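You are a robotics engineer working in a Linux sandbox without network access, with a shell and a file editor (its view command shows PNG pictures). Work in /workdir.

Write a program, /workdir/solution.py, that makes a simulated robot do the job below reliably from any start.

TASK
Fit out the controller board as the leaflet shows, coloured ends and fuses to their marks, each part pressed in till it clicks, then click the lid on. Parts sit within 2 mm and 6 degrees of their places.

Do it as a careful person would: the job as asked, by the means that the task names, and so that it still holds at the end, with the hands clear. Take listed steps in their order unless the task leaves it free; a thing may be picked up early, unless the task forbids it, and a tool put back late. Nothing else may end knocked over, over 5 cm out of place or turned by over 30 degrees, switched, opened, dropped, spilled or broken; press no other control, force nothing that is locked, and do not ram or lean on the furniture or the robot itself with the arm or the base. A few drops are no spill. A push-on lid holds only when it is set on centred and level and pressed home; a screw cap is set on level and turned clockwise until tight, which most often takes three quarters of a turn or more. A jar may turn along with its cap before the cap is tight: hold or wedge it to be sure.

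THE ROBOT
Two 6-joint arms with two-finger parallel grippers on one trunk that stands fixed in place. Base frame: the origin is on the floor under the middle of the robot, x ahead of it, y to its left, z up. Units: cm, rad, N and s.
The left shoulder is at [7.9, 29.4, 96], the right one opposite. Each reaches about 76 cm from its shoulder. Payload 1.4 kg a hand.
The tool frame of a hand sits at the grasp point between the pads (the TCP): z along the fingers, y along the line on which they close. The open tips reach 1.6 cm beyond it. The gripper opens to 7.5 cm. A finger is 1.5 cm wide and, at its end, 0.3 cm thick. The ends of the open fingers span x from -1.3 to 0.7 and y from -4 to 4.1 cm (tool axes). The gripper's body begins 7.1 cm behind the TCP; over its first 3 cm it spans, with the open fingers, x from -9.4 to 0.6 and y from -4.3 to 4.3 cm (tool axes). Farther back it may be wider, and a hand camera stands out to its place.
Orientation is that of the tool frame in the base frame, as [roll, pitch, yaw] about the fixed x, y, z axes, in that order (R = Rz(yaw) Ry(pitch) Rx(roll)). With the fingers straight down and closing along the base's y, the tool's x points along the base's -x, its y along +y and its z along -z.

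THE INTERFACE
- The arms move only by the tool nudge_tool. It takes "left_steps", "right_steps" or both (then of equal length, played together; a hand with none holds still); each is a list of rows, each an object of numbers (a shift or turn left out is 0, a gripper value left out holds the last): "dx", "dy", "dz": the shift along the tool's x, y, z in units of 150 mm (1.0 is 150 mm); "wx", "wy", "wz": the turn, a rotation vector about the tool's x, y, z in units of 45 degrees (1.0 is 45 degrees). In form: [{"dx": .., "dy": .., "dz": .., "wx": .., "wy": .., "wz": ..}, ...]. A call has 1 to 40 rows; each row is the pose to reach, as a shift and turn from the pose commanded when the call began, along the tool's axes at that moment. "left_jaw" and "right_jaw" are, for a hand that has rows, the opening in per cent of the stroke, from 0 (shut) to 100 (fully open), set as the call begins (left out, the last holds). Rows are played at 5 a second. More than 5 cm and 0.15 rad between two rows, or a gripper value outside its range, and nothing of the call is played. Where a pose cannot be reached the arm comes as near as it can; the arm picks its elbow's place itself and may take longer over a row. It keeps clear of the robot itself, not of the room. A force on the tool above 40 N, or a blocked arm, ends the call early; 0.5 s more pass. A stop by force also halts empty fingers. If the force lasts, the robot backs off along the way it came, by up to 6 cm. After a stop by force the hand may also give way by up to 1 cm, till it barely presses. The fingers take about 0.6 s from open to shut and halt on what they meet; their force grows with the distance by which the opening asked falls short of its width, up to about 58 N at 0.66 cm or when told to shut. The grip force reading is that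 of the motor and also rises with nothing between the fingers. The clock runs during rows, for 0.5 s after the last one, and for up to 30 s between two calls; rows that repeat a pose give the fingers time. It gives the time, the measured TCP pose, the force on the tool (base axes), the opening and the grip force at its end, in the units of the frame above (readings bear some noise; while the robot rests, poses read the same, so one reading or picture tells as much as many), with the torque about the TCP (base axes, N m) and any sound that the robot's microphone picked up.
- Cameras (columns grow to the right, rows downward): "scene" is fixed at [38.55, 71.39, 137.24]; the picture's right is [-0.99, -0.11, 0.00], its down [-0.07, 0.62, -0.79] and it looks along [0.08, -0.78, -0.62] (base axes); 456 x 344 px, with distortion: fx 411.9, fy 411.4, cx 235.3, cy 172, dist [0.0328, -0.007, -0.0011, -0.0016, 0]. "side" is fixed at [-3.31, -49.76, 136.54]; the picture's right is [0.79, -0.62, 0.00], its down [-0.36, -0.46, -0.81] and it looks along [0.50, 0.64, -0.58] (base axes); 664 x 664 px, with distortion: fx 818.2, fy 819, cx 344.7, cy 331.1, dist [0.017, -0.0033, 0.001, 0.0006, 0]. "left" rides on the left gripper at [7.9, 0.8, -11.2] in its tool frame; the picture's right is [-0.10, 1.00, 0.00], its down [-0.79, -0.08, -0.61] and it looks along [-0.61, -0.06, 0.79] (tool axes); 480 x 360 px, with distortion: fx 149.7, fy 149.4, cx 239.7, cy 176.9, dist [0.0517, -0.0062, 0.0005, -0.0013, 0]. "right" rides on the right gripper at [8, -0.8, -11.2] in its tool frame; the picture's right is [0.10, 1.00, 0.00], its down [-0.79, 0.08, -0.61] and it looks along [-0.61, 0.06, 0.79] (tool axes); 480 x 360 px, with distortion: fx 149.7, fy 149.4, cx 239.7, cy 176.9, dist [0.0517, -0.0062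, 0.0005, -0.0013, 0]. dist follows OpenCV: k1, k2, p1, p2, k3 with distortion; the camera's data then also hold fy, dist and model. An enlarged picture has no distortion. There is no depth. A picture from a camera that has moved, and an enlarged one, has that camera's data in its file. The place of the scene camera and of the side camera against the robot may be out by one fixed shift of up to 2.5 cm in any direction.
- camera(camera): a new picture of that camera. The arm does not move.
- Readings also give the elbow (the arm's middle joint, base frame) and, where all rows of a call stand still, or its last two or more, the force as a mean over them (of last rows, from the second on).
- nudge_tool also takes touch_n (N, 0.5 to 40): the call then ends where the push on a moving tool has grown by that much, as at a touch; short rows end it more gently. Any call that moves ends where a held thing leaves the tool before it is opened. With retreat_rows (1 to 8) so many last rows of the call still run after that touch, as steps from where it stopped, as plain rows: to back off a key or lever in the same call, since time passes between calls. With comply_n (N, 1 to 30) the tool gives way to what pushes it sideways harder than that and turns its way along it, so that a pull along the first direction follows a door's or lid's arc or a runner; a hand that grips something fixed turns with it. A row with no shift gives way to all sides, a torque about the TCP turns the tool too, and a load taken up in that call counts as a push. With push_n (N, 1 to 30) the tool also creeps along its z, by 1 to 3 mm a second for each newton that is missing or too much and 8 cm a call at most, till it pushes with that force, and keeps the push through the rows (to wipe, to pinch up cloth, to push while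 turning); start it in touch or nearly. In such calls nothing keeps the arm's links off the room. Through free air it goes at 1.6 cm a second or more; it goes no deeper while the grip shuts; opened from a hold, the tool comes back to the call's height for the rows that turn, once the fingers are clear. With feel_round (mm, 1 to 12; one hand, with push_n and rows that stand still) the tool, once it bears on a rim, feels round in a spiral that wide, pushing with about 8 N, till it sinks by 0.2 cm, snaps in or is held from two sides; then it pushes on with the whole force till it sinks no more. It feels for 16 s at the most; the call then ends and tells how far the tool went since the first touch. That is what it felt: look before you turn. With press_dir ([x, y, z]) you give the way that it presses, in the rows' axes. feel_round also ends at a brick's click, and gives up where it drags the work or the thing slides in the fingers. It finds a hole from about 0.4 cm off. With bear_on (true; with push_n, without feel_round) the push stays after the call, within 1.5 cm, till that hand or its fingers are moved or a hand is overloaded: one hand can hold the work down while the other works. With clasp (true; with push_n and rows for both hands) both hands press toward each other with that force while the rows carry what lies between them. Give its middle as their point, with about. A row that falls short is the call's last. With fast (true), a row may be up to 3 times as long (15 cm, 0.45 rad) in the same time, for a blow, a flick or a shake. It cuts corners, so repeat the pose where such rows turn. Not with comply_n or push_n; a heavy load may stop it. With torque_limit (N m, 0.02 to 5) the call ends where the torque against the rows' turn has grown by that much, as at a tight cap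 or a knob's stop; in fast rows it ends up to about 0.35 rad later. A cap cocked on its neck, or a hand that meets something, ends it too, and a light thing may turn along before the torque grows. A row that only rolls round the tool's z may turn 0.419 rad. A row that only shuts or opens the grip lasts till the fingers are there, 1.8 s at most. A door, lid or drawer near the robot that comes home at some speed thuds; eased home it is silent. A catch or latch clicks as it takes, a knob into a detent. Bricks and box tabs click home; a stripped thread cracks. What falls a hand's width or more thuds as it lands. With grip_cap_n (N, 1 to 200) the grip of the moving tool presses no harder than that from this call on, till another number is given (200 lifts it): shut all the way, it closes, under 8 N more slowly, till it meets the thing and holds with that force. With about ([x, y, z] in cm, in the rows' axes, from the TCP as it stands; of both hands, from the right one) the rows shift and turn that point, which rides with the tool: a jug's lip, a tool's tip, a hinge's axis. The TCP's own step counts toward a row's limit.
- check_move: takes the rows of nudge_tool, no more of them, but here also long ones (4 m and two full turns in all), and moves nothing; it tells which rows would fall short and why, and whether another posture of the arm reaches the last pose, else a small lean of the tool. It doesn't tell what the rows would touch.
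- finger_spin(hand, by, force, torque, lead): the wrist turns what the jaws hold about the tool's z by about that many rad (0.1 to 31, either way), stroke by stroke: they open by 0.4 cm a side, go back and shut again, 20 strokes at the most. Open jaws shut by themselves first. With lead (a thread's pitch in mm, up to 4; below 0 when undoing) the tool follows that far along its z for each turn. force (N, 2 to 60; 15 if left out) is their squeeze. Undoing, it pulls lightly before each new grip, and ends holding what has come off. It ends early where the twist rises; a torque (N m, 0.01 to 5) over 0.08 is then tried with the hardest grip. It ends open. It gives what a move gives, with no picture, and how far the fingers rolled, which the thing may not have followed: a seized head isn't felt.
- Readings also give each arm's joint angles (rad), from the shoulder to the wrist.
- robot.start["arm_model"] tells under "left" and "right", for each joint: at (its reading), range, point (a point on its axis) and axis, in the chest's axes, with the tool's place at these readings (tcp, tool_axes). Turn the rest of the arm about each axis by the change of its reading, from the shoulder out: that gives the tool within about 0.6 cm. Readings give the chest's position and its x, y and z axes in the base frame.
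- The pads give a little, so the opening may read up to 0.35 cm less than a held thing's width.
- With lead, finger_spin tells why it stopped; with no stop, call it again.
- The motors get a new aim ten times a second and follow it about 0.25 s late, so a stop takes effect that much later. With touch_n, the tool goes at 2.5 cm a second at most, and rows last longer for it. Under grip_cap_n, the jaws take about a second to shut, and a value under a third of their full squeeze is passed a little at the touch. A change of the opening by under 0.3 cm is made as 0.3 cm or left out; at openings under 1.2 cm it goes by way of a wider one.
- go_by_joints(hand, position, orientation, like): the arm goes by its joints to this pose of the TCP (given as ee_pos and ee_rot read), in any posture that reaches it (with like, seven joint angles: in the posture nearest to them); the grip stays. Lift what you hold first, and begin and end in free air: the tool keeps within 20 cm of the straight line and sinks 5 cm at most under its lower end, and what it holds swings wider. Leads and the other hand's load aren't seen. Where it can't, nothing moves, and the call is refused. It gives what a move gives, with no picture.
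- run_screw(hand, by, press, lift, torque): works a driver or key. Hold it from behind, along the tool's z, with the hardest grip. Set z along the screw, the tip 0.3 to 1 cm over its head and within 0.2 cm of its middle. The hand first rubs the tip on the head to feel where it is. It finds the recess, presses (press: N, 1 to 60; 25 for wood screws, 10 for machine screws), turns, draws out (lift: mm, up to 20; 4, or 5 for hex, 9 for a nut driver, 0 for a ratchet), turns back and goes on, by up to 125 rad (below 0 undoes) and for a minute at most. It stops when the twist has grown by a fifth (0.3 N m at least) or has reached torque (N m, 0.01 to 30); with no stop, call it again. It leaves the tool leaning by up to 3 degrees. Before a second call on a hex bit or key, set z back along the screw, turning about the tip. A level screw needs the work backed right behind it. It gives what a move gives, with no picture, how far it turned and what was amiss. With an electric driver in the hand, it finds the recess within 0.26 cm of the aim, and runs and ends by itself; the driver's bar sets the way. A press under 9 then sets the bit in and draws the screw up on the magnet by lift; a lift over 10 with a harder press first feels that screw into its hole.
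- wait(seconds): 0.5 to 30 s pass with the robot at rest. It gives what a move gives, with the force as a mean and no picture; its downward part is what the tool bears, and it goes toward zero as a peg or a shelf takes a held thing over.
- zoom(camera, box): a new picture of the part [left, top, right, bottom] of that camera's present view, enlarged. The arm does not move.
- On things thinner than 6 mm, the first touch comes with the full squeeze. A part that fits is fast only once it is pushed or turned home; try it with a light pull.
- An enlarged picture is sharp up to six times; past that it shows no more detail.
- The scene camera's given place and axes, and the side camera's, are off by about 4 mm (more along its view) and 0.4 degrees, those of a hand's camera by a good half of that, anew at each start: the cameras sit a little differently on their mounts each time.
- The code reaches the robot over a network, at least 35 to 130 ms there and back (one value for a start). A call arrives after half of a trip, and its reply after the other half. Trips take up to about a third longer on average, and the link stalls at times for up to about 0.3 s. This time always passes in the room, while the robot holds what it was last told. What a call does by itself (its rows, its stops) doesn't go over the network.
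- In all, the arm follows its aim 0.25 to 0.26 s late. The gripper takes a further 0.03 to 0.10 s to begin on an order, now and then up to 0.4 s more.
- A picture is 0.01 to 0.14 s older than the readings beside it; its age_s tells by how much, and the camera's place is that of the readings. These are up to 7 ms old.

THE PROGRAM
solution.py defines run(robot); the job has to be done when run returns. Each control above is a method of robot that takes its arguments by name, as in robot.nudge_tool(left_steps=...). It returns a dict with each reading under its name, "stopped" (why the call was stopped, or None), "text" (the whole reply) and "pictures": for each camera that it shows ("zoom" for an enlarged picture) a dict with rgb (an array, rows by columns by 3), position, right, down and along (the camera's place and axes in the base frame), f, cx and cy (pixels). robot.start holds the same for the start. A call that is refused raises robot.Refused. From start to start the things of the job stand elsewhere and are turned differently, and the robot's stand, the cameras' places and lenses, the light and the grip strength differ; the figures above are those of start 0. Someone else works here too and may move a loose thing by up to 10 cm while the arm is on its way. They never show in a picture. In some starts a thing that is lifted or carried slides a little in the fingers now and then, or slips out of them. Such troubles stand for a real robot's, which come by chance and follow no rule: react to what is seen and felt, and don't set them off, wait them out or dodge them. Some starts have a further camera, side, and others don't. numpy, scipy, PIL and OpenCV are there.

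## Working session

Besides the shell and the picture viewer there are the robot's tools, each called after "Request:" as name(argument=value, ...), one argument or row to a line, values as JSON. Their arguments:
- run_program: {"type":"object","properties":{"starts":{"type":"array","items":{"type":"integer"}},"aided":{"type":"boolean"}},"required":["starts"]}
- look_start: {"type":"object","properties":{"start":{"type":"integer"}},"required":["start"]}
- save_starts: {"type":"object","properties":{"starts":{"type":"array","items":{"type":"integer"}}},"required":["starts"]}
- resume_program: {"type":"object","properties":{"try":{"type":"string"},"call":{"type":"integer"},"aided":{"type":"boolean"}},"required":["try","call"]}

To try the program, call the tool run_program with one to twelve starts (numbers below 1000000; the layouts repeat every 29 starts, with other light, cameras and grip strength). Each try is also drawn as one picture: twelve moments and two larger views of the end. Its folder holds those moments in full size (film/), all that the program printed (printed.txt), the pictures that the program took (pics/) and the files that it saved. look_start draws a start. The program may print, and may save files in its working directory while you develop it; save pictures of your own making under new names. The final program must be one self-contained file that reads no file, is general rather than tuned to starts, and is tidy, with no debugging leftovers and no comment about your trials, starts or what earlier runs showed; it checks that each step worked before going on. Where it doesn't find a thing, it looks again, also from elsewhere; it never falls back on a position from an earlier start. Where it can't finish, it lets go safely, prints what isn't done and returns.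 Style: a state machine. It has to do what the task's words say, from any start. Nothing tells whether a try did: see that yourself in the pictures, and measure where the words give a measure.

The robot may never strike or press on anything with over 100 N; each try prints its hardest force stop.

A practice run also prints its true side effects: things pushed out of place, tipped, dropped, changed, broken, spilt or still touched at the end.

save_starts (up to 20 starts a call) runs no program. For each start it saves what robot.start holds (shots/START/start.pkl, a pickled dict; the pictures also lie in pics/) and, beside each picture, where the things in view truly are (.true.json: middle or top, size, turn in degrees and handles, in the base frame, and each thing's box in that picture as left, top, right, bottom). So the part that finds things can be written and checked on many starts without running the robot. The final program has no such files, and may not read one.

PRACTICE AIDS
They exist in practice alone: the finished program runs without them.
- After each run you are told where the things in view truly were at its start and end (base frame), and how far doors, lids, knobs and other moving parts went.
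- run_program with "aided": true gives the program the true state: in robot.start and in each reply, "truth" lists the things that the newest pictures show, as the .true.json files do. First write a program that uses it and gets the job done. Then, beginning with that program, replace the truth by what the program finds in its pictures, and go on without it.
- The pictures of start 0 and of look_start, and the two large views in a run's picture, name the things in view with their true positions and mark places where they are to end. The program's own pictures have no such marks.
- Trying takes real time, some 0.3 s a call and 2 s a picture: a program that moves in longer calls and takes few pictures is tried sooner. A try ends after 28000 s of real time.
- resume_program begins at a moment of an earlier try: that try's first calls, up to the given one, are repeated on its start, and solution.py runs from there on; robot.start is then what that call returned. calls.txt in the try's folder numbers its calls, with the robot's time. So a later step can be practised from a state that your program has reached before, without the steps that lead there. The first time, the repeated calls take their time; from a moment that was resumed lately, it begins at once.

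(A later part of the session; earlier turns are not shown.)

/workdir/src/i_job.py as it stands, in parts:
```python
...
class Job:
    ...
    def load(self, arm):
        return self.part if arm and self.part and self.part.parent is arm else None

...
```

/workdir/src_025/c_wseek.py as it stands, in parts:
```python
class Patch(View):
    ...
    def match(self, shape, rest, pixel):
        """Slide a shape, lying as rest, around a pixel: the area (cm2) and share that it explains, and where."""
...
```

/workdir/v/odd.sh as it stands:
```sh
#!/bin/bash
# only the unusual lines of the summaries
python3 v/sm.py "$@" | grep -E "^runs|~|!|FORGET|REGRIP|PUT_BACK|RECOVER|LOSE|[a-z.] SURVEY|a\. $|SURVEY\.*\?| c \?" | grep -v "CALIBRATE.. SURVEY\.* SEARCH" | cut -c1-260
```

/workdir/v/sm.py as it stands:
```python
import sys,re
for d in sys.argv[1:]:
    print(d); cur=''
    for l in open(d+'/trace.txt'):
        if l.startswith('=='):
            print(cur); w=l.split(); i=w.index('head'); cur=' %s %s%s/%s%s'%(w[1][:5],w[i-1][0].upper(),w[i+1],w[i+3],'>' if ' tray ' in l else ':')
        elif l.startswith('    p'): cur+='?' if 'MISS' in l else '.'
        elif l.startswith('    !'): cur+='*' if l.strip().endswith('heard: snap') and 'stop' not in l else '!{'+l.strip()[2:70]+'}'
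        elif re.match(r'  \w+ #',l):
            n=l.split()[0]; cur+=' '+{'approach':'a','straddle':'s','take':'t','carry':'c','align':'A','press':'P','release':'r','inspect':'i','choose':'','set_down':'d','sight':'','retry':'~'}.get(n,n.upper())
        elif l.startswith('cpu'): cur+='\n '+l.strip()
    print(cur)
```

View /workdir/v/a.png

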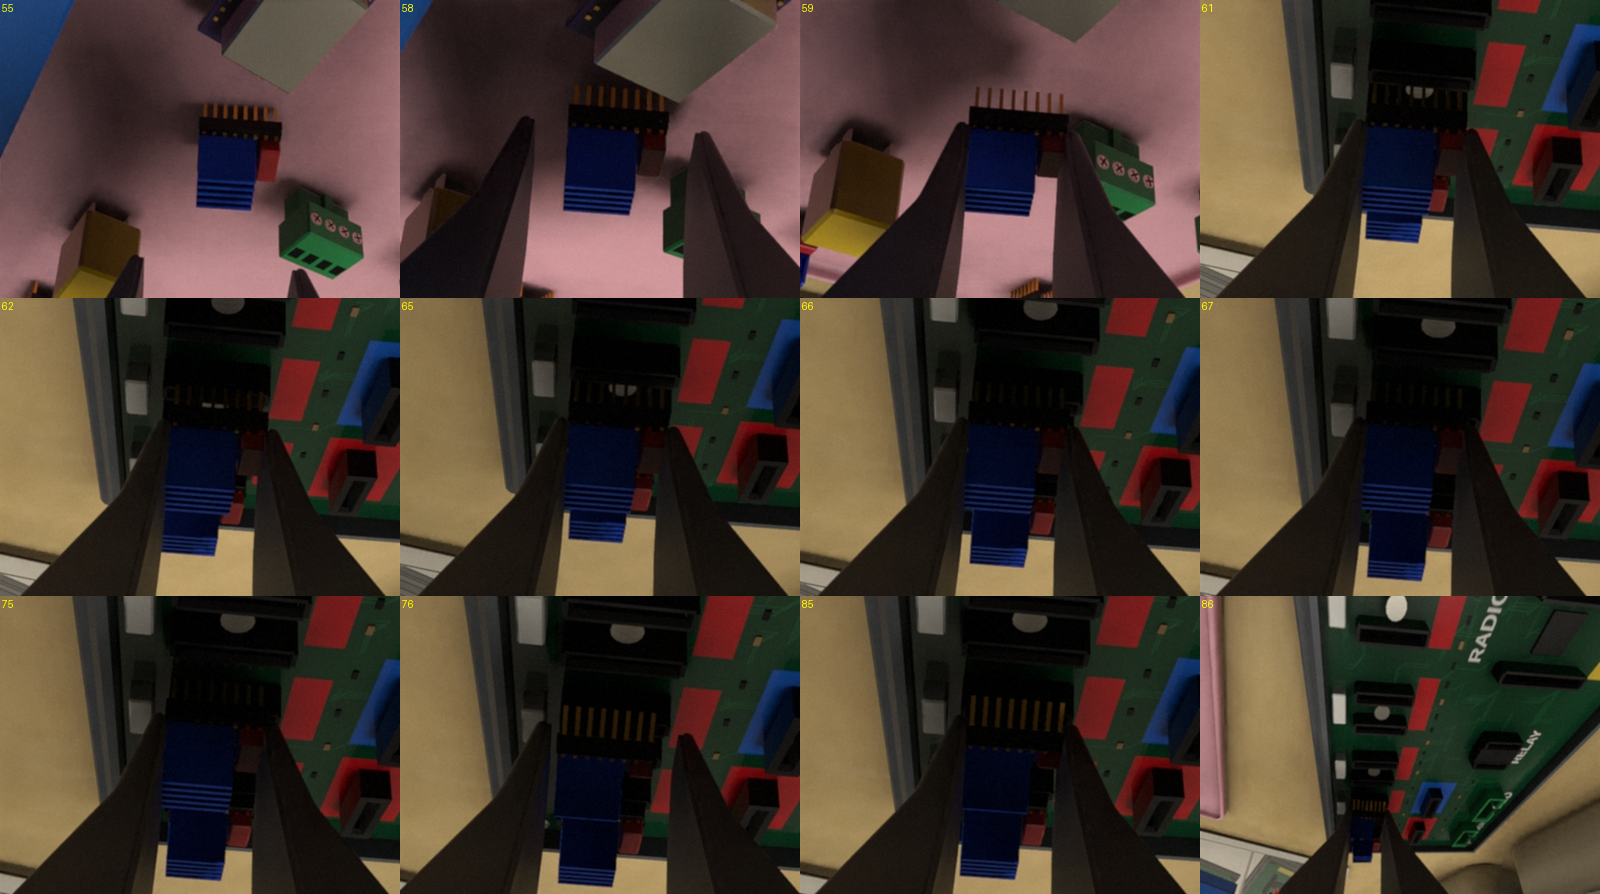

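```bash
cd /workdir && awk '/== lid/{f=1} f' runs/027_start154/trace.txt | cut -c1-200 | head -60; python3 v/t23.py runs/027_start171 104 135 | grep move; v/odd.sh runs/027_* | cut -c1-200
```

```text
== lid right head 90 lean 30 cost 1.3 at [ 43.7 -19.9  74.3] to slot [35.7 17.3]
  approach #481
    p223 lid 0.60/106 tool[ 0.21  0.13  3.94| 0.5 -0.6 -0.7] F[-6. -0.  0.] w6.24
  straddle #484
    p224 lid 0.55/102 tool[ 0.09 -0.05  1.75|-0.1 -0.3 -0.0] F[-0. -0.  2.] w6.24
    p225 lid 0.60/118 tool[ 0.10 -0.00  0.58| 0.0 -0.2  0.1] F[-1. -0.  2.] w6.24
    p226 lid 0.61/117 tool[ 0.12 -0.00  0.04| 0.0 -0.3  0.2] F[-0. -0.  2.] w6.24
  take #490
    p227 lid 0.63/145 held[-0.02 -0.01  0.04|-0.2  0.1 -0.1] F[ 0.  0. -4.] w4.96
  carry #493
  sight #495
    p228 board 0.67/156
  align #496
    p229 lid 0.82/244 off[-0.53 -0.36  3.82|-1.0  0.5  0.5] held[-0.02  0.01  0.01|-0.1 -0.0 -0.0] F[ 3.  5. -0.] w4.96
    p230 lid 0.82/206 off[-0.08 -0.41  2.05|-0.5  0.4  0.0] held[-0.00  0.00  0.01| 0.0  0.1  0.1] F[-3. -4. -0.] w4.96
    p231 lid 0.85/203 off[-0.11 -0.33  1.26|-0.5  0.5 -0.1] held[ 0.02 -0.03  0.03|-0.1  0.3  0.1] F[ 0. -1.  1.] w4.96
    p232 lid 0.77/211 off[-0.23 -0.32  1.18|-0.4  0.6 -0.1] held[ 0.02 -0.03  0.02| 0.1  0.4 -0.0] F[-1. -2. -1.] w4.96
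    p233 lid 0.79/195 off[-0.03 -0.05  1.04| 0.2 -0.1 -0.1] held[ 0.02 -0.03 -0.00| 0.4  0.4 -0.1] F[ 0. -0. -1.] w4.96
  press #506
    p234 lid 0.80/193 off[-0.03  0.02  0.71| 0.2 -0.1  0.0] held[ 0.05 -0.02 -0.01| 0.5  0.4 -0.1] F[1. 1. 1.] w4.96
    p235 lid 0.90/204 off[-0.07  0.03  0.27| 0.1  0.2  0.1] held[ 0.03  0.01 -0.04| 0.6  0.4  0.0] F[-5. -6. -1.] w4.96
    p236 lid 0.89/201 off[-0.02  0.05  0.12| 0.5  0.1  0.1] held[ 0.05  0.03 -0.04| 1.0  0.5  0.1] F[3. 3. 8.] w4.96
    p237 lid 0.91/200 off[-0.01  0.07  0.07| 0.4  0.1  0.1] held[ 0.09  0.03 -0.02| 1.1  0.5  0.0] F[ 3.  3. 13.] w4.96
    ! 515 right hand out of reach, approached as far as the arm can: row 3 (row 3: the arm would meet the other arm; short by 0.4 cm and 0.017 rad)
    p238 lid 0.89/206 off[ 0.01  0.06  0.04| 0.4  0.1  0.1] held[ 0.10  0.06 -0.01| 1.2  0.5  0.0] F[ 3.  3. 14.] w4.96
    ! 517 right hand out of reach, approached as far as the arm can: row 2 (row 2: the arm would meet the other arm; short by 0.6 cm and 0.017 rad)
    p239 lid 0.87/207 off[ 0.02  0.07  0.02| 0.5  0.1  0.2] held[ 0.11  0.06 -0.01| 1.2  0.5  0.1] F[ 2.  4. 15.] w4.96
    ! 519 right hand out of reach, approached as far as the arm can: row 2 (row 2: the arm would meet the other arm; short by 0.5 cm and 0.017 rad)
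    p240 lid 0.94/209 off[ 0.03  0.05  0.02| 0.3  0.0  0.1] held[ 0.11  0.06 -0.01| 1.0  0.4  0.0] F[ 2.  3. 15.] w4.96
    ! 521 right hand out of reach, approached as far as the arm can: row 1 (row 1: the arm would meet the other arm; short by 0.3 cm and 0.017 rad)
    p241 lid 0.87/201 off[ 0.03  0.06  0.01| 0.4  0.0  0.2] held[ 0.11  0.06 -0.02| 1.1  0.4  0.1] F[ 2.  2. 15.] w4.96
    ! 523 right hand out of reach, approached as far as the arm can: row 2 (row 2: the arm would meet the other arm; short by 0.5 cm and 0.017 rad)
    p242 lid 0.85/200 off[ 0.02  0.07  0.02| 0.5  0.1  0.2] held[ 0.11  0.07 -0.02| 1.2  0.5  0.1] F[ 2.  2. 15.] w4.96
    ! 525 right hand out of reach, approached as far as the arm can: row 2 (row 2: the arm would meet the other arm; short by 0.6 cm and 0.017 rad)
    p243 lid 0.84/201 off[ 0.02  0.07  0.02| 0.5  0.1  0.2] held[ 0.11  0.07 -0.02| 1.2  0.5  0.1] F[ 2.  2. 15.] w4.96
  regrip #526
    p244 lid 0.80/216 off[ 0.13  0.58  0.92| 0.8 -0.5  0.0] aim[0. 0.] F[ 1.  1. -2.] w5.68
    p245 lid 0.78/192 off[ 0.14  0.57  0.89| 0.8 -0.5  0.0] aim[0. 0.] F[-1. -2.  1.] w5.68
  put_back #533
  choose #533
  finish #533
cpu 73.28896791400001 pics 245
104 186.7 move 26 cmd [25.484 33.197 97.499] read-cmd [ 0.076 -0.197  0.011] [-0.02 -0.45  0.45] [-0.119 -0.007  1.88   1.389  1.576 -0.131]
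105 192.3 move 24 cmd [ 39.796 -14.17   80.518] read-cmd [-0.006 -0.22   0.012] [-0.21  0.19 -0.84] [ 0.429  0.4    2.1    0.237  1.55  -0.049]
107 194.8 move 7 cmd [ 39.714 -13.884  78.27 ] read-cmd [-0.154 -0.166 -0.04 ] [-0.43  0.25 -0.73] [ 0.442  0.459  2.124  0.154  1.55  -0.066]
109 196.7 move 5 cmd [ 39.626 -13.745  77.064] read-cmd [-0.036 -0.215  0.126] [-0.55  0.15 -0.24] [ 0.443  0.489  2.135  0.11   1.548 -0.066]
111 198.3 move 4 cmd [ 39.623 -13.774  76.562] read-cmd [-0.113 -0.226  0.058] [-0.35  0.24 -0.16] [ 0.443  0.503  2.145  0.087  1.548 -0.066]
113 201.1 move 7 cmd [ 39.623 -13.774  76.562] read-cmd [-0.003 -0.136  0.048] [-0.19  0.06 -0.03] [ 0.443  0.504  2.142  0.082  1.548 -0.066]
114 202.6 move 4 cmd [ 39.592 -13.923  78.264] read-cmd [ 0.008  0.063 -0.174] [ 0.08 -0.36  0.07] [ 0.445  0.459  2.136  0.129  1.55  -0.066]
116 207.6 move 21 cmd [45.204  8.111 80.574] read-cmd [0.106 0.279 0.206] [ 0.74 -0.16  0.83] [0.798 1.065 0.911 0.792 1.749 0.374]
118 209.8 move 6 cmd [45.402  8.295 79.049] read-cmd [-0.362 -0.145 -0.079] [-0.2   0.7   0.74] [0.801 1.072 0.969 0.733 1.759 0.384]
120 211.6 move 3 cmd [45.359  8.428 78.64 ] read-cmd [-0.259 -0.268 -0.1  ] [-0.14 -0.03 -0.35] [0.798 1.07  0.991 0.703 1.752 0.382]
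122 213.5 move 4 cmd [45.287  7.982 78.607] read-cmd [-0.017  0.208  0.123] [ 0.58 -0.5  -0.19] [0.798 1.072 0.981 0.71  1.754 0.382]
124 215.4 move 3 cmd [45.301  7.946 78.549] read-cmd [-0.031  0.194  0.141] [ 0.47 -0.62 -0.18] [0.796 1.072 0.983 0.71  1.754 0.382]
126 217.2 move 3 cmd [45.333  7.933 78.556] read-cmd [0.117 0.067 0.174] [ 0.39 -0.36 -0.25] [0.792 1.079 0.965 0.726 1.751 0.382]
128 219.4 move 5 cmd [45.515  8.171 78.086] read-cmd [-0.215 -0.241  0.084] [-0.34  0.36 -0.43] [0.792 1.089 0.97  0.719 1.752 0.382]
130 224.3 move 18 cmd [45.005  7.794 77.625] read-cmd [0.145 0.106 0.215] [ 0.47 -0.76 -0.19] [0.794 1.086 0.986 0.705 1.749 0.382]
132 229.2 move 18 cmd [44.516  7.48  76.873] read-cmd [0.604 0.4   0.847] [ 0.83 -1.29 -0.27] [0.792 1.101 0.96  0.73  1.747 0.382]
134 234.2 move 18 cmd [44.045  7.115 76.34 ] read-cmd [0.995 0.785 1.25 ] [ 1.67 -2.46 -0.18] [0.794 1.1   0.967 0.723 1.747 0.382]
runs/027_start132
runs/027_start142
 CALIBRATE.. SURVEY?............ SEARCH.........???.. 
 relay R-90/30: a. s... t. c . A.. P..... ~ . A... P..... ~ . A.. P.... ~ . A.. P.... ~ PUT_BACK c d. r i. 
runs/027_start154
 motor L90/25: a. s... t. c . A???? P???? ~ . A?? P????*? r i. 
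 lid R90/30: a. s... t. c . A..... P....!{515 right hand out of reach, approached as far as the arm can: row 3}.!{517 right hand out of reach, approached as far as the arm can: row 2}.!{519 right hand
runs/027_start155
 motor L-90/10: a. s.... t. c . A.. P.... ~ . A.. P????*. r i. 
runs/027_start156
 motor L90/20: a? FORGET SEARCH. 
 motor L90/25: a. s... t. c . A.. P.... ~ . A.. P...?*. r i. 
runs/027_start157
 motor L90/25: a? FORGET SEARCH. 
 relay L-90/30: a. s... t. c . A.. P..... ~ . A.. P.... ~ . A.. P.......*. r i. 
runs/027_start164
 relay L-90/10: a. s... t. c . A.. P..... ~ . A...... P......*. r i. 
runs/027_start167
 motor L90/25: a. s... t. c . A.. P?.??. ~ . A.. P.??.*. r i. 
runs/027_start170
 motor L0/20: a. s... t. c . A..? P.... ~ . A.. P?.??*? r i. 
 red L180/15: a. s... t. c . A.... P.... ~ . A.. P....*. r i. 
runs/027_start171
 motor L90/15: a? FORGET SEARCH. 
 motor R180/25: a. s... t. c . A..... P.......... REGRIP?? P???????? ~ ?????!{196 heard: thud}.?? PUT_BACK c d. r i.  FINISH
runs/027_start174
 termi L0/15: a. s.... t. c . A... P..... ~ . A...... P....*. r i. 
runs/027_start177
 motor L90/15: a? FORGET SEARCH. 
 lid R90/35: a? FORGET SURVEY........ SEARCH 
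```

```bash
cd /workdir && python3 v/t72.py 027; cat > v/t76.py <<'E'
import re,glob,numpy as np
np.set_printoptions(precision=2,suppress=True,linewidth=220)
P=[]
for f in sorted(glob.glob('runs/02[0-9]_*/trace.txt')+glob.glob('runs/01[5-9]_*/trace.txt')):
    cur=None
    for l in open(f):
        if l.startswith('=='): kind=l.split()[1]; head=l[3:45]
        if re.match(r'  \w',l):
            if cur: cur['next']=l.split()[0]; P.append(cur)
            cur=dict(f=f[5:-10],kind=kind,head=head,offs=[],F=[],sh=[],at=l.split()[1]) if l.startswith('  press') else None
        elif cur is not None:
            m=re.findall(r'off\[([^|]*)\|',l)
            if m: cur['offs'].append([float(x) for x in m[-1].split()]); cur['F'].append(float(re.findall(r'F\[([^\]]*)\]',l)[-1].split()[2]))
import pickle; pickle.dump(P,open('/tmp/P.pkl','wb'))
import collections
print(collections.Counter((p['kind'],p['next']) for p in P))
for kind in ('motor','red','blue','terminal','relay','radio','lid'):
    ok=[p for p in P if p['kind']==kind and p['next']=='release' and len(p['offs'])>2]
    a=np.array([np.hypot(*p['offs'][-2][:2]) for p in ok]); z=np.array([p['offs'][-2][2] for p in ok]); n=np.array([len(p['offs'])-1 for p in ok])
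    a0=np.array([np.hypot(*p['offs'][0][:2]) for p in ok])
    print(kind,len(ok),'astray0',np.percentile(a0,[50,90,99,100]),'astray',np.percentile(a,[50,90,99,100]),'z',np.percentile(z,[0,1,50,99,100]),'steps',np.bincount(n))
for i,p in enumerate(P):
    if p['next']=='regrip' or (p['next']=='retry' and len(p['offs'])>6): print(p['f'],p['at'],p['head'],p['next'],len(p['offs']),np.array(p['offs'][-1]),p['F'][-1],'then',P[i+1]['next'] if P[i+1]['f']==p['f'] else '-')
E
python3 v/t76.py
```

```text
027_start174 0 621 hands 8.1 607 (4, 2) | body 8.8 13 left 1
027_start177 3 583 hands 3.5 575 (2, 4) | body 2.7 551 left 1
027_start154 9 535 hands -1.5 494 (2, 2) | body 3.6 494 left 1
027_start155 10 587 hands 10.0 561 (2, 2) | body 7.1 13 left 1
027_start156 11 718 hands 4.9 713 (4, 2) | body 8.9 0 left 1
027_start157 12 499 hands 3.7 469 (2, 2) | body 3.4 469 left 1
027_start132 16 616 hands 12.3 592 (2, 3) | body 7.1 220 right 1
027_start164 19 559 hands 3.2 533 (0, 2) | body 8.4 433 right 0
027_start167 22 632 hands 8.9 618 (4, 2) | body 8.7 26 right 1
027_start170 25 712 hands 2.3 704 (4, 2) | body 8.6 550 right 1
027_start171 26 220 hands 17.2 118 (2, 4) | body 7.4 212 right 0
027_start142 26 642 hands 5.2 632 (2, 1) | body 1.3 610 left 1
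Counter({('motor', 'release'): 368, ('terminal', 'release'): 145, ('red', 'release'): 73, ('blue', 'release'): 73, ('radio', 'release'): 71, ('relay', 'release'): 68, ('lid', 'release'): 61, ('motor', 'retry'): 41, ('relay', 'retry'): 30, ('motor', 'align'): 17, ('relay', 'align'): 17, ('lid', 'align'): 15, ('terminal', 'retry'): 13, ('red', 'retry'): 11, ('lid', 'retry'): 8, ('radio', 'retry'): 7, ('lid', 'abandon'): 3, ('motor', 'regrip'): 3, ('relay', 'abandon'): 2, ('motor', 'abandon'): 1, ('terminal', 'align'): 1, ('terminal', 'regrip'): 1, ('lid', 'regrip'): 1})
motor 366 astray0 [0.06 0.12 0.23 0.37] astray [0.05 0.11 0.23 0.55] z [-0.16 -0.05  0.07  0.2   0.46] steps [  0   0  13  21 288  42   1   0   0   0   1]
red 71 astray0 [0.05 0.11 0.14 0.14] astray [0.08 0.15 0.22 0.23] z [0.1  0.12 0.34 0.53 0.61] steps [ 0  0  5  3 53 10]
blue 72 astray0 [0.05 0.12 0.14 0.16] astray [0.06 0.12 0.18 0.19] z [0.09 0.1  0.28 0.42 0.42] steps [ 0  0  5  4 56  7]
terminal 144 astray0 [0.06 0.12 0.19 0.2 ] astray [0.06 0.12 0.2  0.29] z [-0.09 -0.08  0.04  0.43  0.72] steps [  0   0   0  21 110  11   0   1   0   1]
relay 67 astray0 [0.06 0.14 0.24 0.25] astray [0.04 0.18 0.24 0.27] z [-0.06 -0.04  0.22  0.4   0.41] steps [ 0  0  1  3  3  5 30 22  3]
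radio 70 astray0 [0.05 0.12 0.25 0.33] astray [0.04 0.08 0.19 0.28] z [-0.16  0.01  0.24  0.4   0.4 ] steps [ 0  0  3  7 48 12]
lid 61 astray0 [0.09 0.18 0.31 0.33] astray [0.1  0.18 0.24 0.31] z [-0.28 -0.27  0.01  0.38  0.52] steps [ 0  0  1  7 22 27  4]
016_start39 #138 motor driver left head 0 lean 30 cost 2.1  retry 9 [ 0.19 -0.03 -0.04] 24.0 then retry
016_start39 #184 motor driver left head 0 lean 30 cost 2.1  retry 9 [ 0.23 -0.03 -0.05] 25.0 then release
017_start59 #402 terminal block left head 0 lean 10 cost 0. retry 10 [0.05 0.1  0.55] 28.0 then release
017_start59 #459 terminal block left head 0 lean 20 cost 0. retry 10 [0.1  0.1  0.56] 26.0 then release
017_start62 #377 terminal block left head 0 lean 15 cost 0. retry 10 [0.11 0.09 0.52] 27.0 then release
017_start63 #151 motor driver left head 180 lean 30 cost 2. regrip 10 [-0.11 -0.03  0.07] 25.0 then release
017_start64 #357 terminal block left head 0 lean 10 cost 0. retry 10 [0.07 0.1  0.53] 27.0 then release
017_start68 #468 radio module left head 0 lean 15 cost 0.5  retry 10 [ 0.59 -0.06 -0.21] 27.0 then -
017_start69 #476 terminal block left head 90 lean 15 cost 0 regrip 10 [ 0.01  0.17 -0.16] 28.0 then release
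020_start97 #59 motor driver left head 0 lean 25 cost 1.8  regrip 10 [-0.   -0.03 -0.03] 27.0 then release
027_start154 #506 lid right head 90 lean 30 cost 1.3 at [ 43 regrip 10 [0.02 0.07 0.02] 15.0 then -
027_start171 #128 motor driver right head 180 lean 25 cost 2 regrip 10 [ 0.26  0.15 -0.19] 29.0 then retry
027_start171 #155 motor driver right head 180 lean 25 cost 2 retry 8 [ 0.2   0.01 -0.22] 26.0 then -
```

```bash
cd /workdir && cat > /tmp/a.py <<'E'
import pickle,numpy as np,sys
np.set_printoptions(precision=2,suppress=True,linewidth=220)
P=pickle.load(open('/tmp/P.pkl','rb'))
for p in P:
    if p['kind']==sys.argv[1] and p['f']>='024':
        o=np.array(p['offs']); print(p['f'][:12].ljust(12),p['head'][6:28],p['next'][:7].ljust(7),o[0],o[2,:2] if len(o)>2 else '',o[-1,:2],o[:,2])
E
python3 /tmp/a.py relay; grep -n -A14 "def relay_shape" src/b_shapes*.py | cut -d- -f3-; grep -n -i "relay" src/b_shapes*.py
```

```text
024_start118 left head 90 lean 25 c release [0.02 0.11 0.55] [0.01 0.08] [ 0.   -0.03] [ 0.55  0.5   0.47  0.44  0.4   0.23 -0.03]
024_start119 right head -90 lean 30 release [ 0.04 -0.04  0.59] [ 0.04 -0.06] [0.   0.01] [ 0.59  0.46  0.41  0.37  0.27  0.2   0.18 -0.06]
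024_start120 left head -90 lean 10  release [-0.02 -0.03  0.51] [-0.01 -0.03] [-0.01 -0.01] [ 0.51  0.53  0.48  0.44  0.32  0.25  0.22 -0.  ]
024_start122 left head 180 lean 10  release [-0.    0.03  0.54] [0.   0.03] [-0.    0.01] [ 0.54  0.49  0.45  0.4   0.28  0.22 -0.04]
024_start123 left head -90 lean 30  retry   [-0.07 -0.22  0.57] [-0.07 -0.22] [-0.07 -0.22] [0.57 0.59 0.58 0.58]
024_start123 left head -90 lean 30  retry   [-0.01 -0.05  0.51] [-0.01 -0.01] [-0.01  0.  ] [0.51 0.51 0.51 0.47]
024_start123 left head -90 lean 30  retry   [-0.01 -0.    0.53] [-0.02 -0.  ] [-0.01  0.01] [0.53 0.51 0.5  0.48]
024_start123 left head -90 lean 30  release [-0.02  0.23  0.55] [0.  0.2] [-0.    0.18] [0.55 0.53 0.49 0.45 0.31 0.04]
024_start124 left head 180 lean 10  release [-0.04 -0.07  0.56] [-0.03 -0.07] [-0.03 -0.05] [ 0.56  0.46  0.42  0.39  0.27  0.21  0.18 -0.07]
024_start125 left head 180 lean 30  release [ 0.06 -0.04  0.41] [ 0.08 -0.03] [ 0.06 -0.03] [0.41 0.34 0.28 0.02]
024_start128 left head -90 lean 30  retry   [-0.   -0.1   0.51] [-0.   -0.08] [ 0.   -0.06] [0.51 0.51 0.48 0.44]
024_start128 left head -90 lean 30  release [-0.    0.1   0.53] [-0.    0.11] [0.   0.09] [ 0.53  0.52  0.46  0.42  0.39  0.27  0.23 -0.02]
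024_start129 left head 180 lean 20  release [-0.01  0.02  0.53] [-0.02  0.02] [-0.01  0.02] [ 0.53  0.49  0.43  0.37  0.29  0.22 -0.04]
024_start130 left head -90 lean 30  release [-0.03  0.    0.58] [-0.03 -0.03] [-0.01  0.05] [ 0.58  0.48  0.42  0.4   0.33  0.25  0.2  -0.04]
024_start134 left head -90 lean 25  release [-0.02  0.01  0.5 ] [-0.02 -0.01] [-0.01  0.  ] [ 0.5   0.47  0.43  0.42  0.28 -0.04]
024_start135 left head -90 lean 10  release [-0.01  0.02  0.62] [-0.01  0.04] [-0.01  0.03] [ 0.62  0.53  0.51  0.46  0.33  0.26  0.21 -0.02]
025_start121 left head 180 lean 20  retry   [-0.02 -0.04  0.49] [-0.01 -0.04] [-0.03 -0.03] [0.49 0.51 0.47 0.43 0.41]
025_start121 left head 180 lean 20  release [-0.03 -0.04  0.59] [-0.03 -0.04] [ 0.01 -0.02] [ 0.59  0.48  0.45  0.42  0.41  0.25 -0.04]
025_start131 left head 180 lean 10  release [-0.01  0.02  0.48] [-0.02  0.02] [-0.02 -0.  ] [ 0.48  0.48  0.45  0.42  0.3   0.23 -0.03]
025_start132 left head 180 lean 10  retry   [ 0.19 -0.12  0.53] [ 0.19 -0.11] [ 0.21 -0.12] [0.53 0.54 0.53 0.54]
025_start132 left head 180 lean 10  release [-0.01 -0.02  0.56] [-0.01 -0.01] [-0.01 -0.01] [ 0.56  0.46  0.41  0.38  0.26  0.21 -0.07]
025_start136 left head 180 lean 10  release [-0.   -0.01  0.6 ] [-0.   -0.01] [-0.01 -0.02] [ 0.6   0.49  0.45  0.4   0.3   0.24  0.19 -0.05]
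025_start137 left head -90 lean 25  release [-0.02  0.03  0.52] [-0.02  0.02] [-0.01  0.03] [ 0.52  0.49  0.44  0.41  0.24  0.2  -0.04]
025_start140 left head -90 lean 30  retry   [-0.   -0.08  0.55] [ 0.   -0.07] [ 0.01 -0.04] [0.55 0.53 0.49 0.45 0.44]
025_start140 left head -90 lean 30  release [-0.01  0.    0.51] [0.   0.02] [0.01 0.09] [ 0.51  0.51  0.49  0.46  0.42  0.31  0.26  0.24 -0.03]
025_start141 left head 180 lean 25  release [-0.01 -0.03  0.61] [-0.01 -0.03] [-0.   -0.03] [ 0.61  0.48  0.44  0.38  0.28  0.22 -0.04]
025_start142 right head -90 lean 30 retry   [-0.02 -0.07  0.58] [-0.01 -0.1 ] [-0.01 -0.06] [0.58 0.51 0.48 0.46 0.44]
025_start142 right head -90 lean 30 release [-0.01  0.12  0.58] [-0.01  0.1 ] [-0.01  0.07] [ 0.58  0.51  0.48  0.45  0.42  0.29  0.23 -0.03]
025_start143 left head 180 lean 10  release [-0.01 -0.01  0.58] [-0.   -0.01] [-0.01  0.  ] [ 0.58  0.48  0.46  0.41  0.3   0.23  0.21 -0.04]
025_start144 left head -90 lean 10  release [-0.07 -0.05  0.38] [-0.07 -0.08] [-0.07 -0.18] [ 0.38  0.28  0.24  0.22  0.19  0.05 -0.03 -0.28]
025_start148 right head -90 lean 25 release [0.01 0.04 0.46] [0.01 0.03] [-0.02  0.08] [ 0.46  0.46  0.43  0.39  0.27  0.21 -0.01]
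025_start66  left head 180 lean 10  release [-0.05 -0.08  0.56] [-0.03 -0.08] [-0.04 -0.07] [ 0.56  0.51  0.46  0.41  0.31  0.24  0.2  -0.07]
027_start132 left head 180 lean 10  release [-0.02 -0.09  0.47] [-0.02 -0.08] [-0.02 -0.02] [ 0.47  0.46  0.44  0.41  0.37  0.23 -0.07]
027_start142 right head -90 lean 30 retry   [-0.02 -0.04  0.64] [-0.02 -0.06] [-0.01 -0.04] [0.64 0.53 0.5  0.48 0.46]
027_start142 right head -90 lean 30 retry   [-0.02  0.15  0.62] [-0.02  0.12] [-0.02  0.1 ] [0.62 0.53 0.5  0.45 0.44]
027_start142 right head -90 lean 30 retry   [-0.05 -0.24  0.61] [-0.04 -0.25] [-0.05 -0.24] [0.61 0.61 0.6  0.61]
027_start142 right head -90 lean 30 retry   [0.06 0.4  0.6 ] [0.05 0.39] [0.04 0.39] [0.6  0.6  0.59 0.59]
027_start142 left head 180 lean 10  release [-0.03 -0.02  0.55] [-0.03 -0.01] [-0.03 -0.01] [ 0.55  0.48  0.45  0.33  0.26  0.21 -0.04]
027_start154 right head -90 lean 30 release [-0.01 -0.02  0.52] [-0.01 -0.03] [-0.01  0.03] [ 0.52  0.51  0.48  0.45  0.39  0.28  0.24 -0.01]
027_start155 left head -90 lean 10  release [-0.02  0.1   0.6 ] [-0.02  0.1 ] [-0.12 -0.2 ] [ 0.6   0.52  0.49  0.27  0.18  0.12 -0.03 -0.29]
027_start156 left head 180 lean 20  release [ 0.11 -0.08  0.53] [-0.03 -0.09] [-0.02 -0.03] [ 0.53  0.54  0.47  0.42  0.37  0.24  0.18 -0.07]
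027_start157 left head -90 lean 30  retry   [-0.02 -0.1   0.54] [-0.01 -0.07] [-0.01 -0.02] [0.54 0.51 0.48 0.44 0.41]
027_start157 left head -90 lean 30  retry   [-0.05 -0.35  0.56] [-0.05 -0.35] [-0.05 -0.37] [0.56 0.57 0.56 0.56]
027_start157 left head -90 lean 30  release [-0.02  0.    0.46] [-0.01 -0.  ] [-0.01  0.07] [ 0.46  0.45  0.43  0.38  0.32  0.25  0.22 -0.04]
027_start164 left head -90 lean 10  retry   [-0.02 -0.08  0.52] [-0.01 -0.08] [-0.01 -0.07] [0.52 0.5  0.46 0.44 0.41]
027_start164 left head -90 lean 10  release [-0.02 -0.01  0.6 ] [-0.01 -0.02] [-0.01 -0.01] [ 0.6   0.5   0.44  0.41  0.28  0.24 -0.03]
027_start167 left head 180 lean 10  release [-0.03  0.05  0.47] [-0.05  0.06] [-0.04  0.05] [ 0.47  0.45  0.41  0.38  0.25  0.2  -0.07]
027_start170 left head 180 lean 25  release [-0.03 -0.16  0.51] [-0.03 -0.12] [-0.03 -0.05] [ 0.51  0.49  0.46  0.43  0.4   0.24 -0.04]
027_start174 left head 180 lean 25  release [ 0.1  -0.07  0.62] [ 0.09 -0.05] [ 0.1  -0.05] [0.62 0.56 0.48 0.41 0.31 0.28 0.01]
027_start177 right head -90 lean 30 release [ 0.02 -0.06  0.58] [ 0.02 -0.07] [-0.    0.03] [ 0.58  0.48  0.44  0.41  0.4   0.26  0.19 -0.06]
src/b_shapes1.py:60:def relay_shape():
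    blades = [block("metal", x, y, 0.08, 0.5, 0, 0.6, "none") for x in (-0.6, 0.6) for y in (-0.5, 0.5)]
    return Shape([block("yellow", 0, 0, 1.8, 2.3, 0.6, 2.8, bevel=0.1), *blades], 4)


def radio_shape():
    solids = [block("purple", 0, -0.1, 2.585, 3.975, 0.83, 1.01), mark("gold", 0, -1.555, 2.23, 0.92, 1.01),
              block("metal", 0, 0.4, 1.735, 2.34, 1.01, 1.8, "all")]
    return Shape(solids + pin_rows(1.143, 12), 4)


def lid_shape():
    vents = [mark("black", s * (4.5 + 0.8 * i), 0, 0.266, 8.02, 4.34) for s in (-1, 1) for i in range(6)]
    return Shape([block("navy", 0, 0, 19.74, 13.78, 0, 4.22, "all", 0.03), block("lid", 0, 0, 19.74, 13.78, 4.22, 4.25, bevel=0.03),
                  block("black", 0, 0, 5.0, 5.0, 4.25, 6.33, bevel=0.15), *vents], 7, 4.5)
src/b_shapes1.py:7:RELAY_SOCKET = (1.4, -2.2)
src/b_shapes1.py:25:               block("black", *RELAY_SOCKET, 1.61, 1.93, CARD, 1.68)]
src/b_shapes1.py:60:def relay_shape():
```

```bash
cd /workdir && for k in motor red blue terminal radio lid; do echo $k; python3 /tmp/a.py $k | grep -A1 -E "retry|regrip" | grep -v "^--"; done
```

```text
motor
024_start118 driver left head 90 le retry   [-0.16 -0.03  0.49] [-0.17 -0.05] [-0.17 -0.04] [0.49 0.51 0.51 0.5 ]
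024_start118 driver left head 90 le release [0.01 0.08 0.3 ] [-0.02  0.03] [0.01 0.03] [ 0.3   0.06  0.02  0.03 -0.06]
024_start130 driver left head 90 le retry   [0.01 0.04 0.64] [-0.    0.06] [-0.    0.06] [0.64 0.63 0.62 0.61]
024_start130 driver left head 90 le release [ 0.02 -0.16  0.51] [-0.03 -0.15] [-0.02 -0.1 ] [0.51 0.31 0.19 0.15 0.07]
024_start134 driver left head 90 le retry   [-0.03  0.13  0.56] [-0.03  0.13] [-0.03  0.14] [0.56 0.57 0.57 0.56]
024_start134 driver left head 90 le release [ 0.03 -0.05  0.19] [ 0.02 -0.05] [ 0.01 -0.03] [ 0.19  0.12  0.11  0.09 -0.02]
025_start140 driver left head 90 le retry   [-0.04 -0.24  0.49] [-0.05 -0.24] [-0.05 -0.23] [0.49 0.5  0.5  0.49]
025_start140 driver left head 90 le release [-0.01  0.08  0.35] [-0.02 -0.  ] [0.   0.01] [ 0.35  0.14  0.05  0.04  0.03 -0.04]
025_start144 driver left head 90 le retry   [-0.06  0.1   0.8 ] [-0.07  0.12] [-0.07  0.14] [0.8  0.78 0.78 0.76]
025_start144 driver left head 90 le release [ 0.01 -0.14  0.42] [-0.02 -0.11] [-0.02 -0.11] [0.42 0.32 0.25 0.26 0.14]
025_start144 driver left head 90 le retry   [-0.04  0.05  0.6 ] [-0.04  0.05] [-0.04  0.05] [0.6  0.62 0.6  0.6 ]
025_start144 driver left head 90 le release [-0.04 -0.14  0.37] [ 0.01 -0.13] [-0.02 -0.15] [0.37 0.18 0.15 0.14 0.05]
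027_start154 driver left head 90 le retry   [ 0.2  -0.09  0.54] [ 0.18 -0.11] [ 0.18 -0.11] [0.54 0.57 0.57 0.57]
027_start154 driver left head 90 le release [-0.01 -0.04  0.32] [ 0.02 -0.02] [-0.    0.01] [ 0.32  0.13  0.08  0.06 -0.02]
027_start155 driver left head -90 l retry   [-0.18  0.11  0.53] [-0.19  0.12] [-0.18  0.1 ] [0.53 0.56 0.55 0.53]
027_start155 driver left head -90 l release [-0.03 -0.01  0.31] [-0.02  0.  ] [-0.  0.] [ 0.31  0.11  0.08  0.06 -0.02]
027_start156 driver left head 90 le retry   [ 0.02 -0.21  0.52] [ 0.01 -0.2 ] [ 0.01 -0.2 ] [0.52 0.52 0.51 0.51]
027_start156 driver left head 90 le release [0.03 0.01 0.41] [ 0.03 -0.06] [-0.02  0.01] [ 0.41  0.25  0.09  0.08 -0.06]
027_start167 driver left head 90 le retry   [-0.24 -0.05  0.61] [-0.23 -0.05] [-0.23 -0.03] [0.61 0.58 0.58 0.57 0.56]
027_start167 driver left head 90 le release [0.01 0.01 0.27] [-0.02  0.01] [ 0.   -0.02] [ 0.27  0.11  0.1   0.08 -0.02]
027_start170 driver left head 0 lea retry   [-0.1   0.07  0.49] [-0.09  0.08] [-0.1   0.08] [0.49 0.49 0.48 0.47]
027_start170 driver left head 0 lea release [0.1  0.03 0.32] [ 0.07 -0.  ] [ 0.07 -0.03] [ 0.32  0.1   0.01 -0.   -0.09]
027_start171 driver right head 180  regrip  [0.22 0.16 0.23] [0.32 0.18] [0.26 0.15] [ 0.23 -0.09 -0.1  -0.1  -0.12 -0.12 -0.12 -0.14 -0.17 -0.19]
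027_start171 driver right head 180  retry   [ 0.24  0.03 -0.15] [0.21 0.02] [0.2  0.01] [-0.15 -0.18 -0.18 -0.18 -0.2  -0.2  -0.2  -0.22]
027_start174 driver left head 0 lea release [ 0.03 -0.03  0.2 ] [ 0.03 -0.01] [ 0.07 -0.02] [ 0.2   0.07  0.05  0.04 -0.08]
red
025_start121 se left head 180 lean  retry   [-0.24  0.    0.7 ] [-0.17 -0.01] [-0.16 -0.01] [0.7  0.71 0.69 0.69]
025_start121 se left head 180 lean  release [ 0.08 -0.02  0.67] [ 0.19 -0.03] [ 0.3  -0.03] [0.67 0.62 0.59 0.4  0.05]
027_start170 se left head 180 lean  retry   [ 0.05 -0.13  0.51] [ 0.04 -0.13] [ 0.02 -0.12] [0.51 0.52 0.51 0.5 ]
027_start170 se left head 180 lean  release [-0.04 -0.06  0.53] [-0.06 -0.06] [-0.02 -0.03] [ 0.53  0.38  0.29  0.16 -0.16]
blue
terminal
024_start118 al block left head 0 l retry   [-0.04  0.08  0.65] [-0.02  0.09] [-0.   0.1] [0.65 0.64 0.63 0.62]
024_start118 al block left head 0 l release [-0.01 -0.03  0.71] [ 0.03 -0.02] [ 0.09 -0.  ] [ 0.71  0.39  0.07 -0.02 -0.13]
024_start118 al block left head 0 l retry   [-0.06  0.07  0.68] [-0.05  0.08] [-0.02  0.09] [0.68 0.68 0.68 0.65]
024_start118 al block left head 0 l release [ 0.06 -0.03  0.49] [ 0.03 -0.03] [ 0.07 -0.01] [ 0.49  0.25  0.04  0.   -0.09]
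027_start174 al block left head 0 l retry   [-0.05  0.05  0.72] [0.01 0.09] [0.02 0.09] [0.72 0.63 0.62 0.62 0.61]
027_start174 al block left head 0 l release [ 0.09 -0.08  0.82] [0.08 0.01] [ 0.12 -0.  ] [ 0.82  0.23 -0.01 -0.04 -0.13]
radio
025_start148 module right head 90 l retry   [ 0.03 -0.27  0.51]  [ 0.03 -0.27] [0.51]
025_start148 module right head 90 l retry   [-0.03 -0.17  0.5 ] [-0.02 -0.17] [-0.03 -0.17] [0.5  0.51 0.5  0.49]
025_start148 module right head 90 l release [-0.01  0.02  0.54] [-0.02  0.03] [-0.02  0.03] [ 0.54  0.43  0.34  0.23 -0.07]
lid
027_start154 ght head 90 lean 30 co regrip  [-0.03  0.02  0.71] [-0.02  0.05] [0.02 0.07] [0.71 0.27 0.12 0.07 0.04 0.02 0.02 0.01 0.02 0.02]
027_start155 ft head -90 lean 25 co release [-0.03  0.02  0.59] [-0.   0.1] [-0.04  0.12] [ 0.59  0.28  0.04 -0.08 -0.12 -0.23]
```

```bash
cd /workdir && cat > /tmp/b.py <<'E'
import pickle,numpy as np,sys,re,collections
np.set_printoptions(precision=2,suppress=True,linewidth=220)
P=pickle.load(open('/tmp/P.pkl','rb'))
G=collections.defaultdict(list);R=collections.Counter()
for p in P:
    if p['f']>='020':
        key=(p['kind'],re.findall(r'head (-?\d+)',p['head'])[0])
        if p['next']=='release': G[key].append(p['offs'][-1]+p['offs'][0])
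        else: R[key]+=1
for k in sorted(G): print(k,len(G[k]),'miss',R[k],'final,first: med',np.median(G[k],0),'sd',np.std(G[k],0))
E
python3 /tmp/b.py; cat src/b_shapes1.py | sed -n 1,60p
```

```text
('blue', '180') 46 miss 0 final,first: med [ 0.08  0.   -0.05  0.03  0.    0.58] sd [0.05 0.03 0.07 0.05 0.03 0.06]
('lid', '-90') 9 miss 0 final,first: med [ 0.01  0.08 -0.09 -0.01  0.02  0.61] sd [0.08 0.07 0.22 0.1  0.12 0.11]
('lid', '0') 5 miss 0 final,first: med [-0.09 -0.05 -0.12  0.03 -0.09  0.7 ] sd [0.06 0.1  0.05 0.07 0.1  0.1 ]
('lid', '180') 16 miss 0 final,first: med [ 0.04 -0.03 -0.12  0.05 -0.04  0.63] sd [0.06 0.05 0.06 0.05 0.07 0.09]
('lid', '90') 14 miss 1 final,first: med [ 0.01 -0.05 -0.1  -0.03 -0.07  0.61] sd [0.07 0.06 0.06 0.05 0.08 0.09]
('motor', '-90') 24 miss 4 final,first: med [-0.01 -0.01 -0.04 -0.01  0.03  0.3 ] sd [0.02 0.05 0.05 0.03 0.05 0.08]
('motor', '0') 19 miss 3 final,first: med [ 0.06 -0.03 -0.07  0.02 -0.03  0.4 ] sd [0.03 0.01 0.02 0.05 0.06 0.12]
('motor', '180') 18 miss 2 final,first: med [-0.04  0.   -0.07 -0.03 -0.04  0.4 ] sd [0.05 0.02 0.03 0.07 0.04 0.07]
('motor', '90') 170 miss 13 final,first: med [ 0.   -0.03 -0.02  0.   -0.03  0.35] sd [0.02 0.05 0.04 0.03 0.06 0.09]
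('radio', '0') 12 miss 0 final,first: med [-0.03  0.04  0.   -0.03  0.05  0.62] sd [0.02 0.03 0.03 0.01 0.05 0.06]
('radio', '180') 2 miss 0 final,first: med [0.01 0.01 0.01 0.03 0.   0.59] sd [0.01 0.01 0.01 0.02 0.03 0.01]
('radio', '90') 32 miss 3 final,first: med [ 0.    0.03 -0.06  0.   -0.01  0.51] sd [0.01 0.03 0.04 0.04 0.06 0.04]
('red', '180') 46 miss 3 final,first: med [ 0.1  -0.01  0.    0.04 -0.01  0.61] sd [0.07 0.02 0.07 0.05 0.03 0.06]
('relay', '-90') 20 miss 13 final,first: med [-0.01  0.03 -0.04 -0.02  0.    0.52] sd [0.04 0.1  0.1  0.03 0.08 0.07]
('relay', '180') 24 miss 10 final,first: med [-0.01 -0.02 -0.04 -0.01 -0.03  0.54] sd [0.04 0.03 0.03 0.04 0.05 0.05]
('relay', '90') 2 miss 2 final,first: med [-0.01  0.   -0.04  0.01  0.09  0.56] sd [0.01 0.03 0.01 0.01 0.02 0.01]
('terminal', '0') 38 miss 5 final,first: med [ 0.07  0.   -0.08  0.01  0.01  0.67] sd [0.04 0.01 0.04 0.05 0.05 0.09]
('terminal', '180') 13 miss 0 final,first: med [-0.01  0.01 -0.02  0.01 -0.02  0.69] sd [0.05 0.01 0.04 0.07 0.03 0.14]
('terminal', '90') 41 miss 0 final,first: med [ 0.01  0.    0.01 -0.02 -0.03  0.61] sd [0.01 0.05 0.05 0.04 0.05 0.1 ]
# Every thing's origin is under its middle.  Its front (red end, screws, gold end) is -y.
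CARD = 0.9
TRAY_FLOOR = 0.4
DRIVER_SOCKETS = [(3.2 * i, 3.8) for i in range(-2, 3)]
FUSE_SOCKETS = {"red": (-6.4, -0.2), "blue": (-2.8, -0.2)}
TERMINAL_SOCKETS = [(-6.4, -4.0), (-2.8, -4.0)]
RELAY_SOCKET = (1.4, -2.2)
RADIO_SOCKET = (6.0, -2.0)


def board_shape():
    solids = [block("slate", 0, 0, 19.75, 13.75, 0, 0.65, "none"), mark("grey", 0, 0, 19.75, 13.75, 0.7),
              *walls("slate", 0, 0, 18.92, 12.92, 0.4, 0.7, 1.265), *coping("grey", 18.12, 12.12, 0.4, 0.22, 1.265, 1.59),
              *walls("slate", 0, 0, 18.13, 12.13, 0.01, CARD, 1.59), block("laminate", 0, 0, 18.7, 12.7, 0.1, CARD, "none")]
    for x, y in DRIVER_SOCKETS:
        solids += [mark("red", x, 2.0, 2.2, 0.81, CARD), block("metal", x, y, 0.55, 0.55, CARD, 1.5, "none"),
                   block("metal", x, 5.55, 1.19, 0.5, CARD, 1.48, "none"), block("white", x, 5.55, 1.2, 0.51, 1.48, 1.49)]
        solids += [block("black", x + s * 0.635, y, 0.43, 2.27, CARD, 1.68) for s in (-1, 1)]
    for paint, (x, y) in FUSE_SOCKETS.items():
        solids += [mark(paint, x, -0.39, 3.01, 2.19, CARD), block("black", x, y, 2.14, 0.77, CARD, 1.7)]
    for x, y in TERMINAL_SOCKETS:
        solids += walls("green", x, y, 2.33, 1.15, 0.12, 0.8, 1.88)
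    x, y = RADIO_SOCKET
    solids += [mark("yellow", x, -4.8, 2.6, 0.81, CARD), block("black", x, y, 1.2, 1.2, CARD, 1.02),
               block("black", *RELAY_SOCKET, 1.61, 1.93, CARD, 1.68)]
    solids += [block("black", x + s * 1.14, y, 0.43, 3.32, CARD, 1.66) for s in (-1, 1)]
    return Shape(solids, 7)


def pin_rows(half_gap, count):
    solids = []
    for x in (-half_gap, half_gap):
        solids.append(block("black", x, 0, 0.23, count * 0.254 + 0.015, 0.6, 0.86))
        solids += [block("pins", x, (i - (count - 1) / 2) * 0.254, 0.064, 0.064, 0, 0.6, "none") for i in range(count)]
    return solids


def driver_shape():
    solids = [block("black", 0, 0, 1.51, 2.05, 0.86, 1.02), block("red", 0, -0.762, 1.08, 0.48, 1.02, 1.39),
              block("fins", 0, 0.3, 1.07, 1.39, 1.02, 1.3)]
    solids += [block("fins", 0.24 * i, 0.3, 0.113, 1.395, 1.02, 2.4) for i in range(-2, 3)]
    return Shape(solids + pin_rows(0.635, 8), 4)


def fuse_solids(paint):
    return [block(paint, 0, 0, 1.9, 0.515, 1.77, 1.9), block(paint, 0, 0, 1.83, 0.385, 0.72, 1.77),
            *(block("metal", x, 0, 0.52, 0.08, 0, 0.72, "none") for x in (-0.47, 0.47))]


def holder_solids():
    return [block("black", 0, y, 2.375, 0.38, -0.06, 0.69) for y in (-0.32, 0.32)]


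def terminal_shape():
    solids = [block("green", 0, -0.11, 2.065, 1.385, 0.82, 2.025, bevel=0.065), block("green", 0, 0, 1.885, 0.7, 0, 0.82, bevel=0.02),
              block("green", 0, -0.28, 0.28, 0.56, 0, 0.82)]
    return Shape(solids + [mark("black", (i - 1.5) * 0.505, 0.087, 0.35, 0.434, 2.025) for i in range(4)], 4)


def relay_shape():
```

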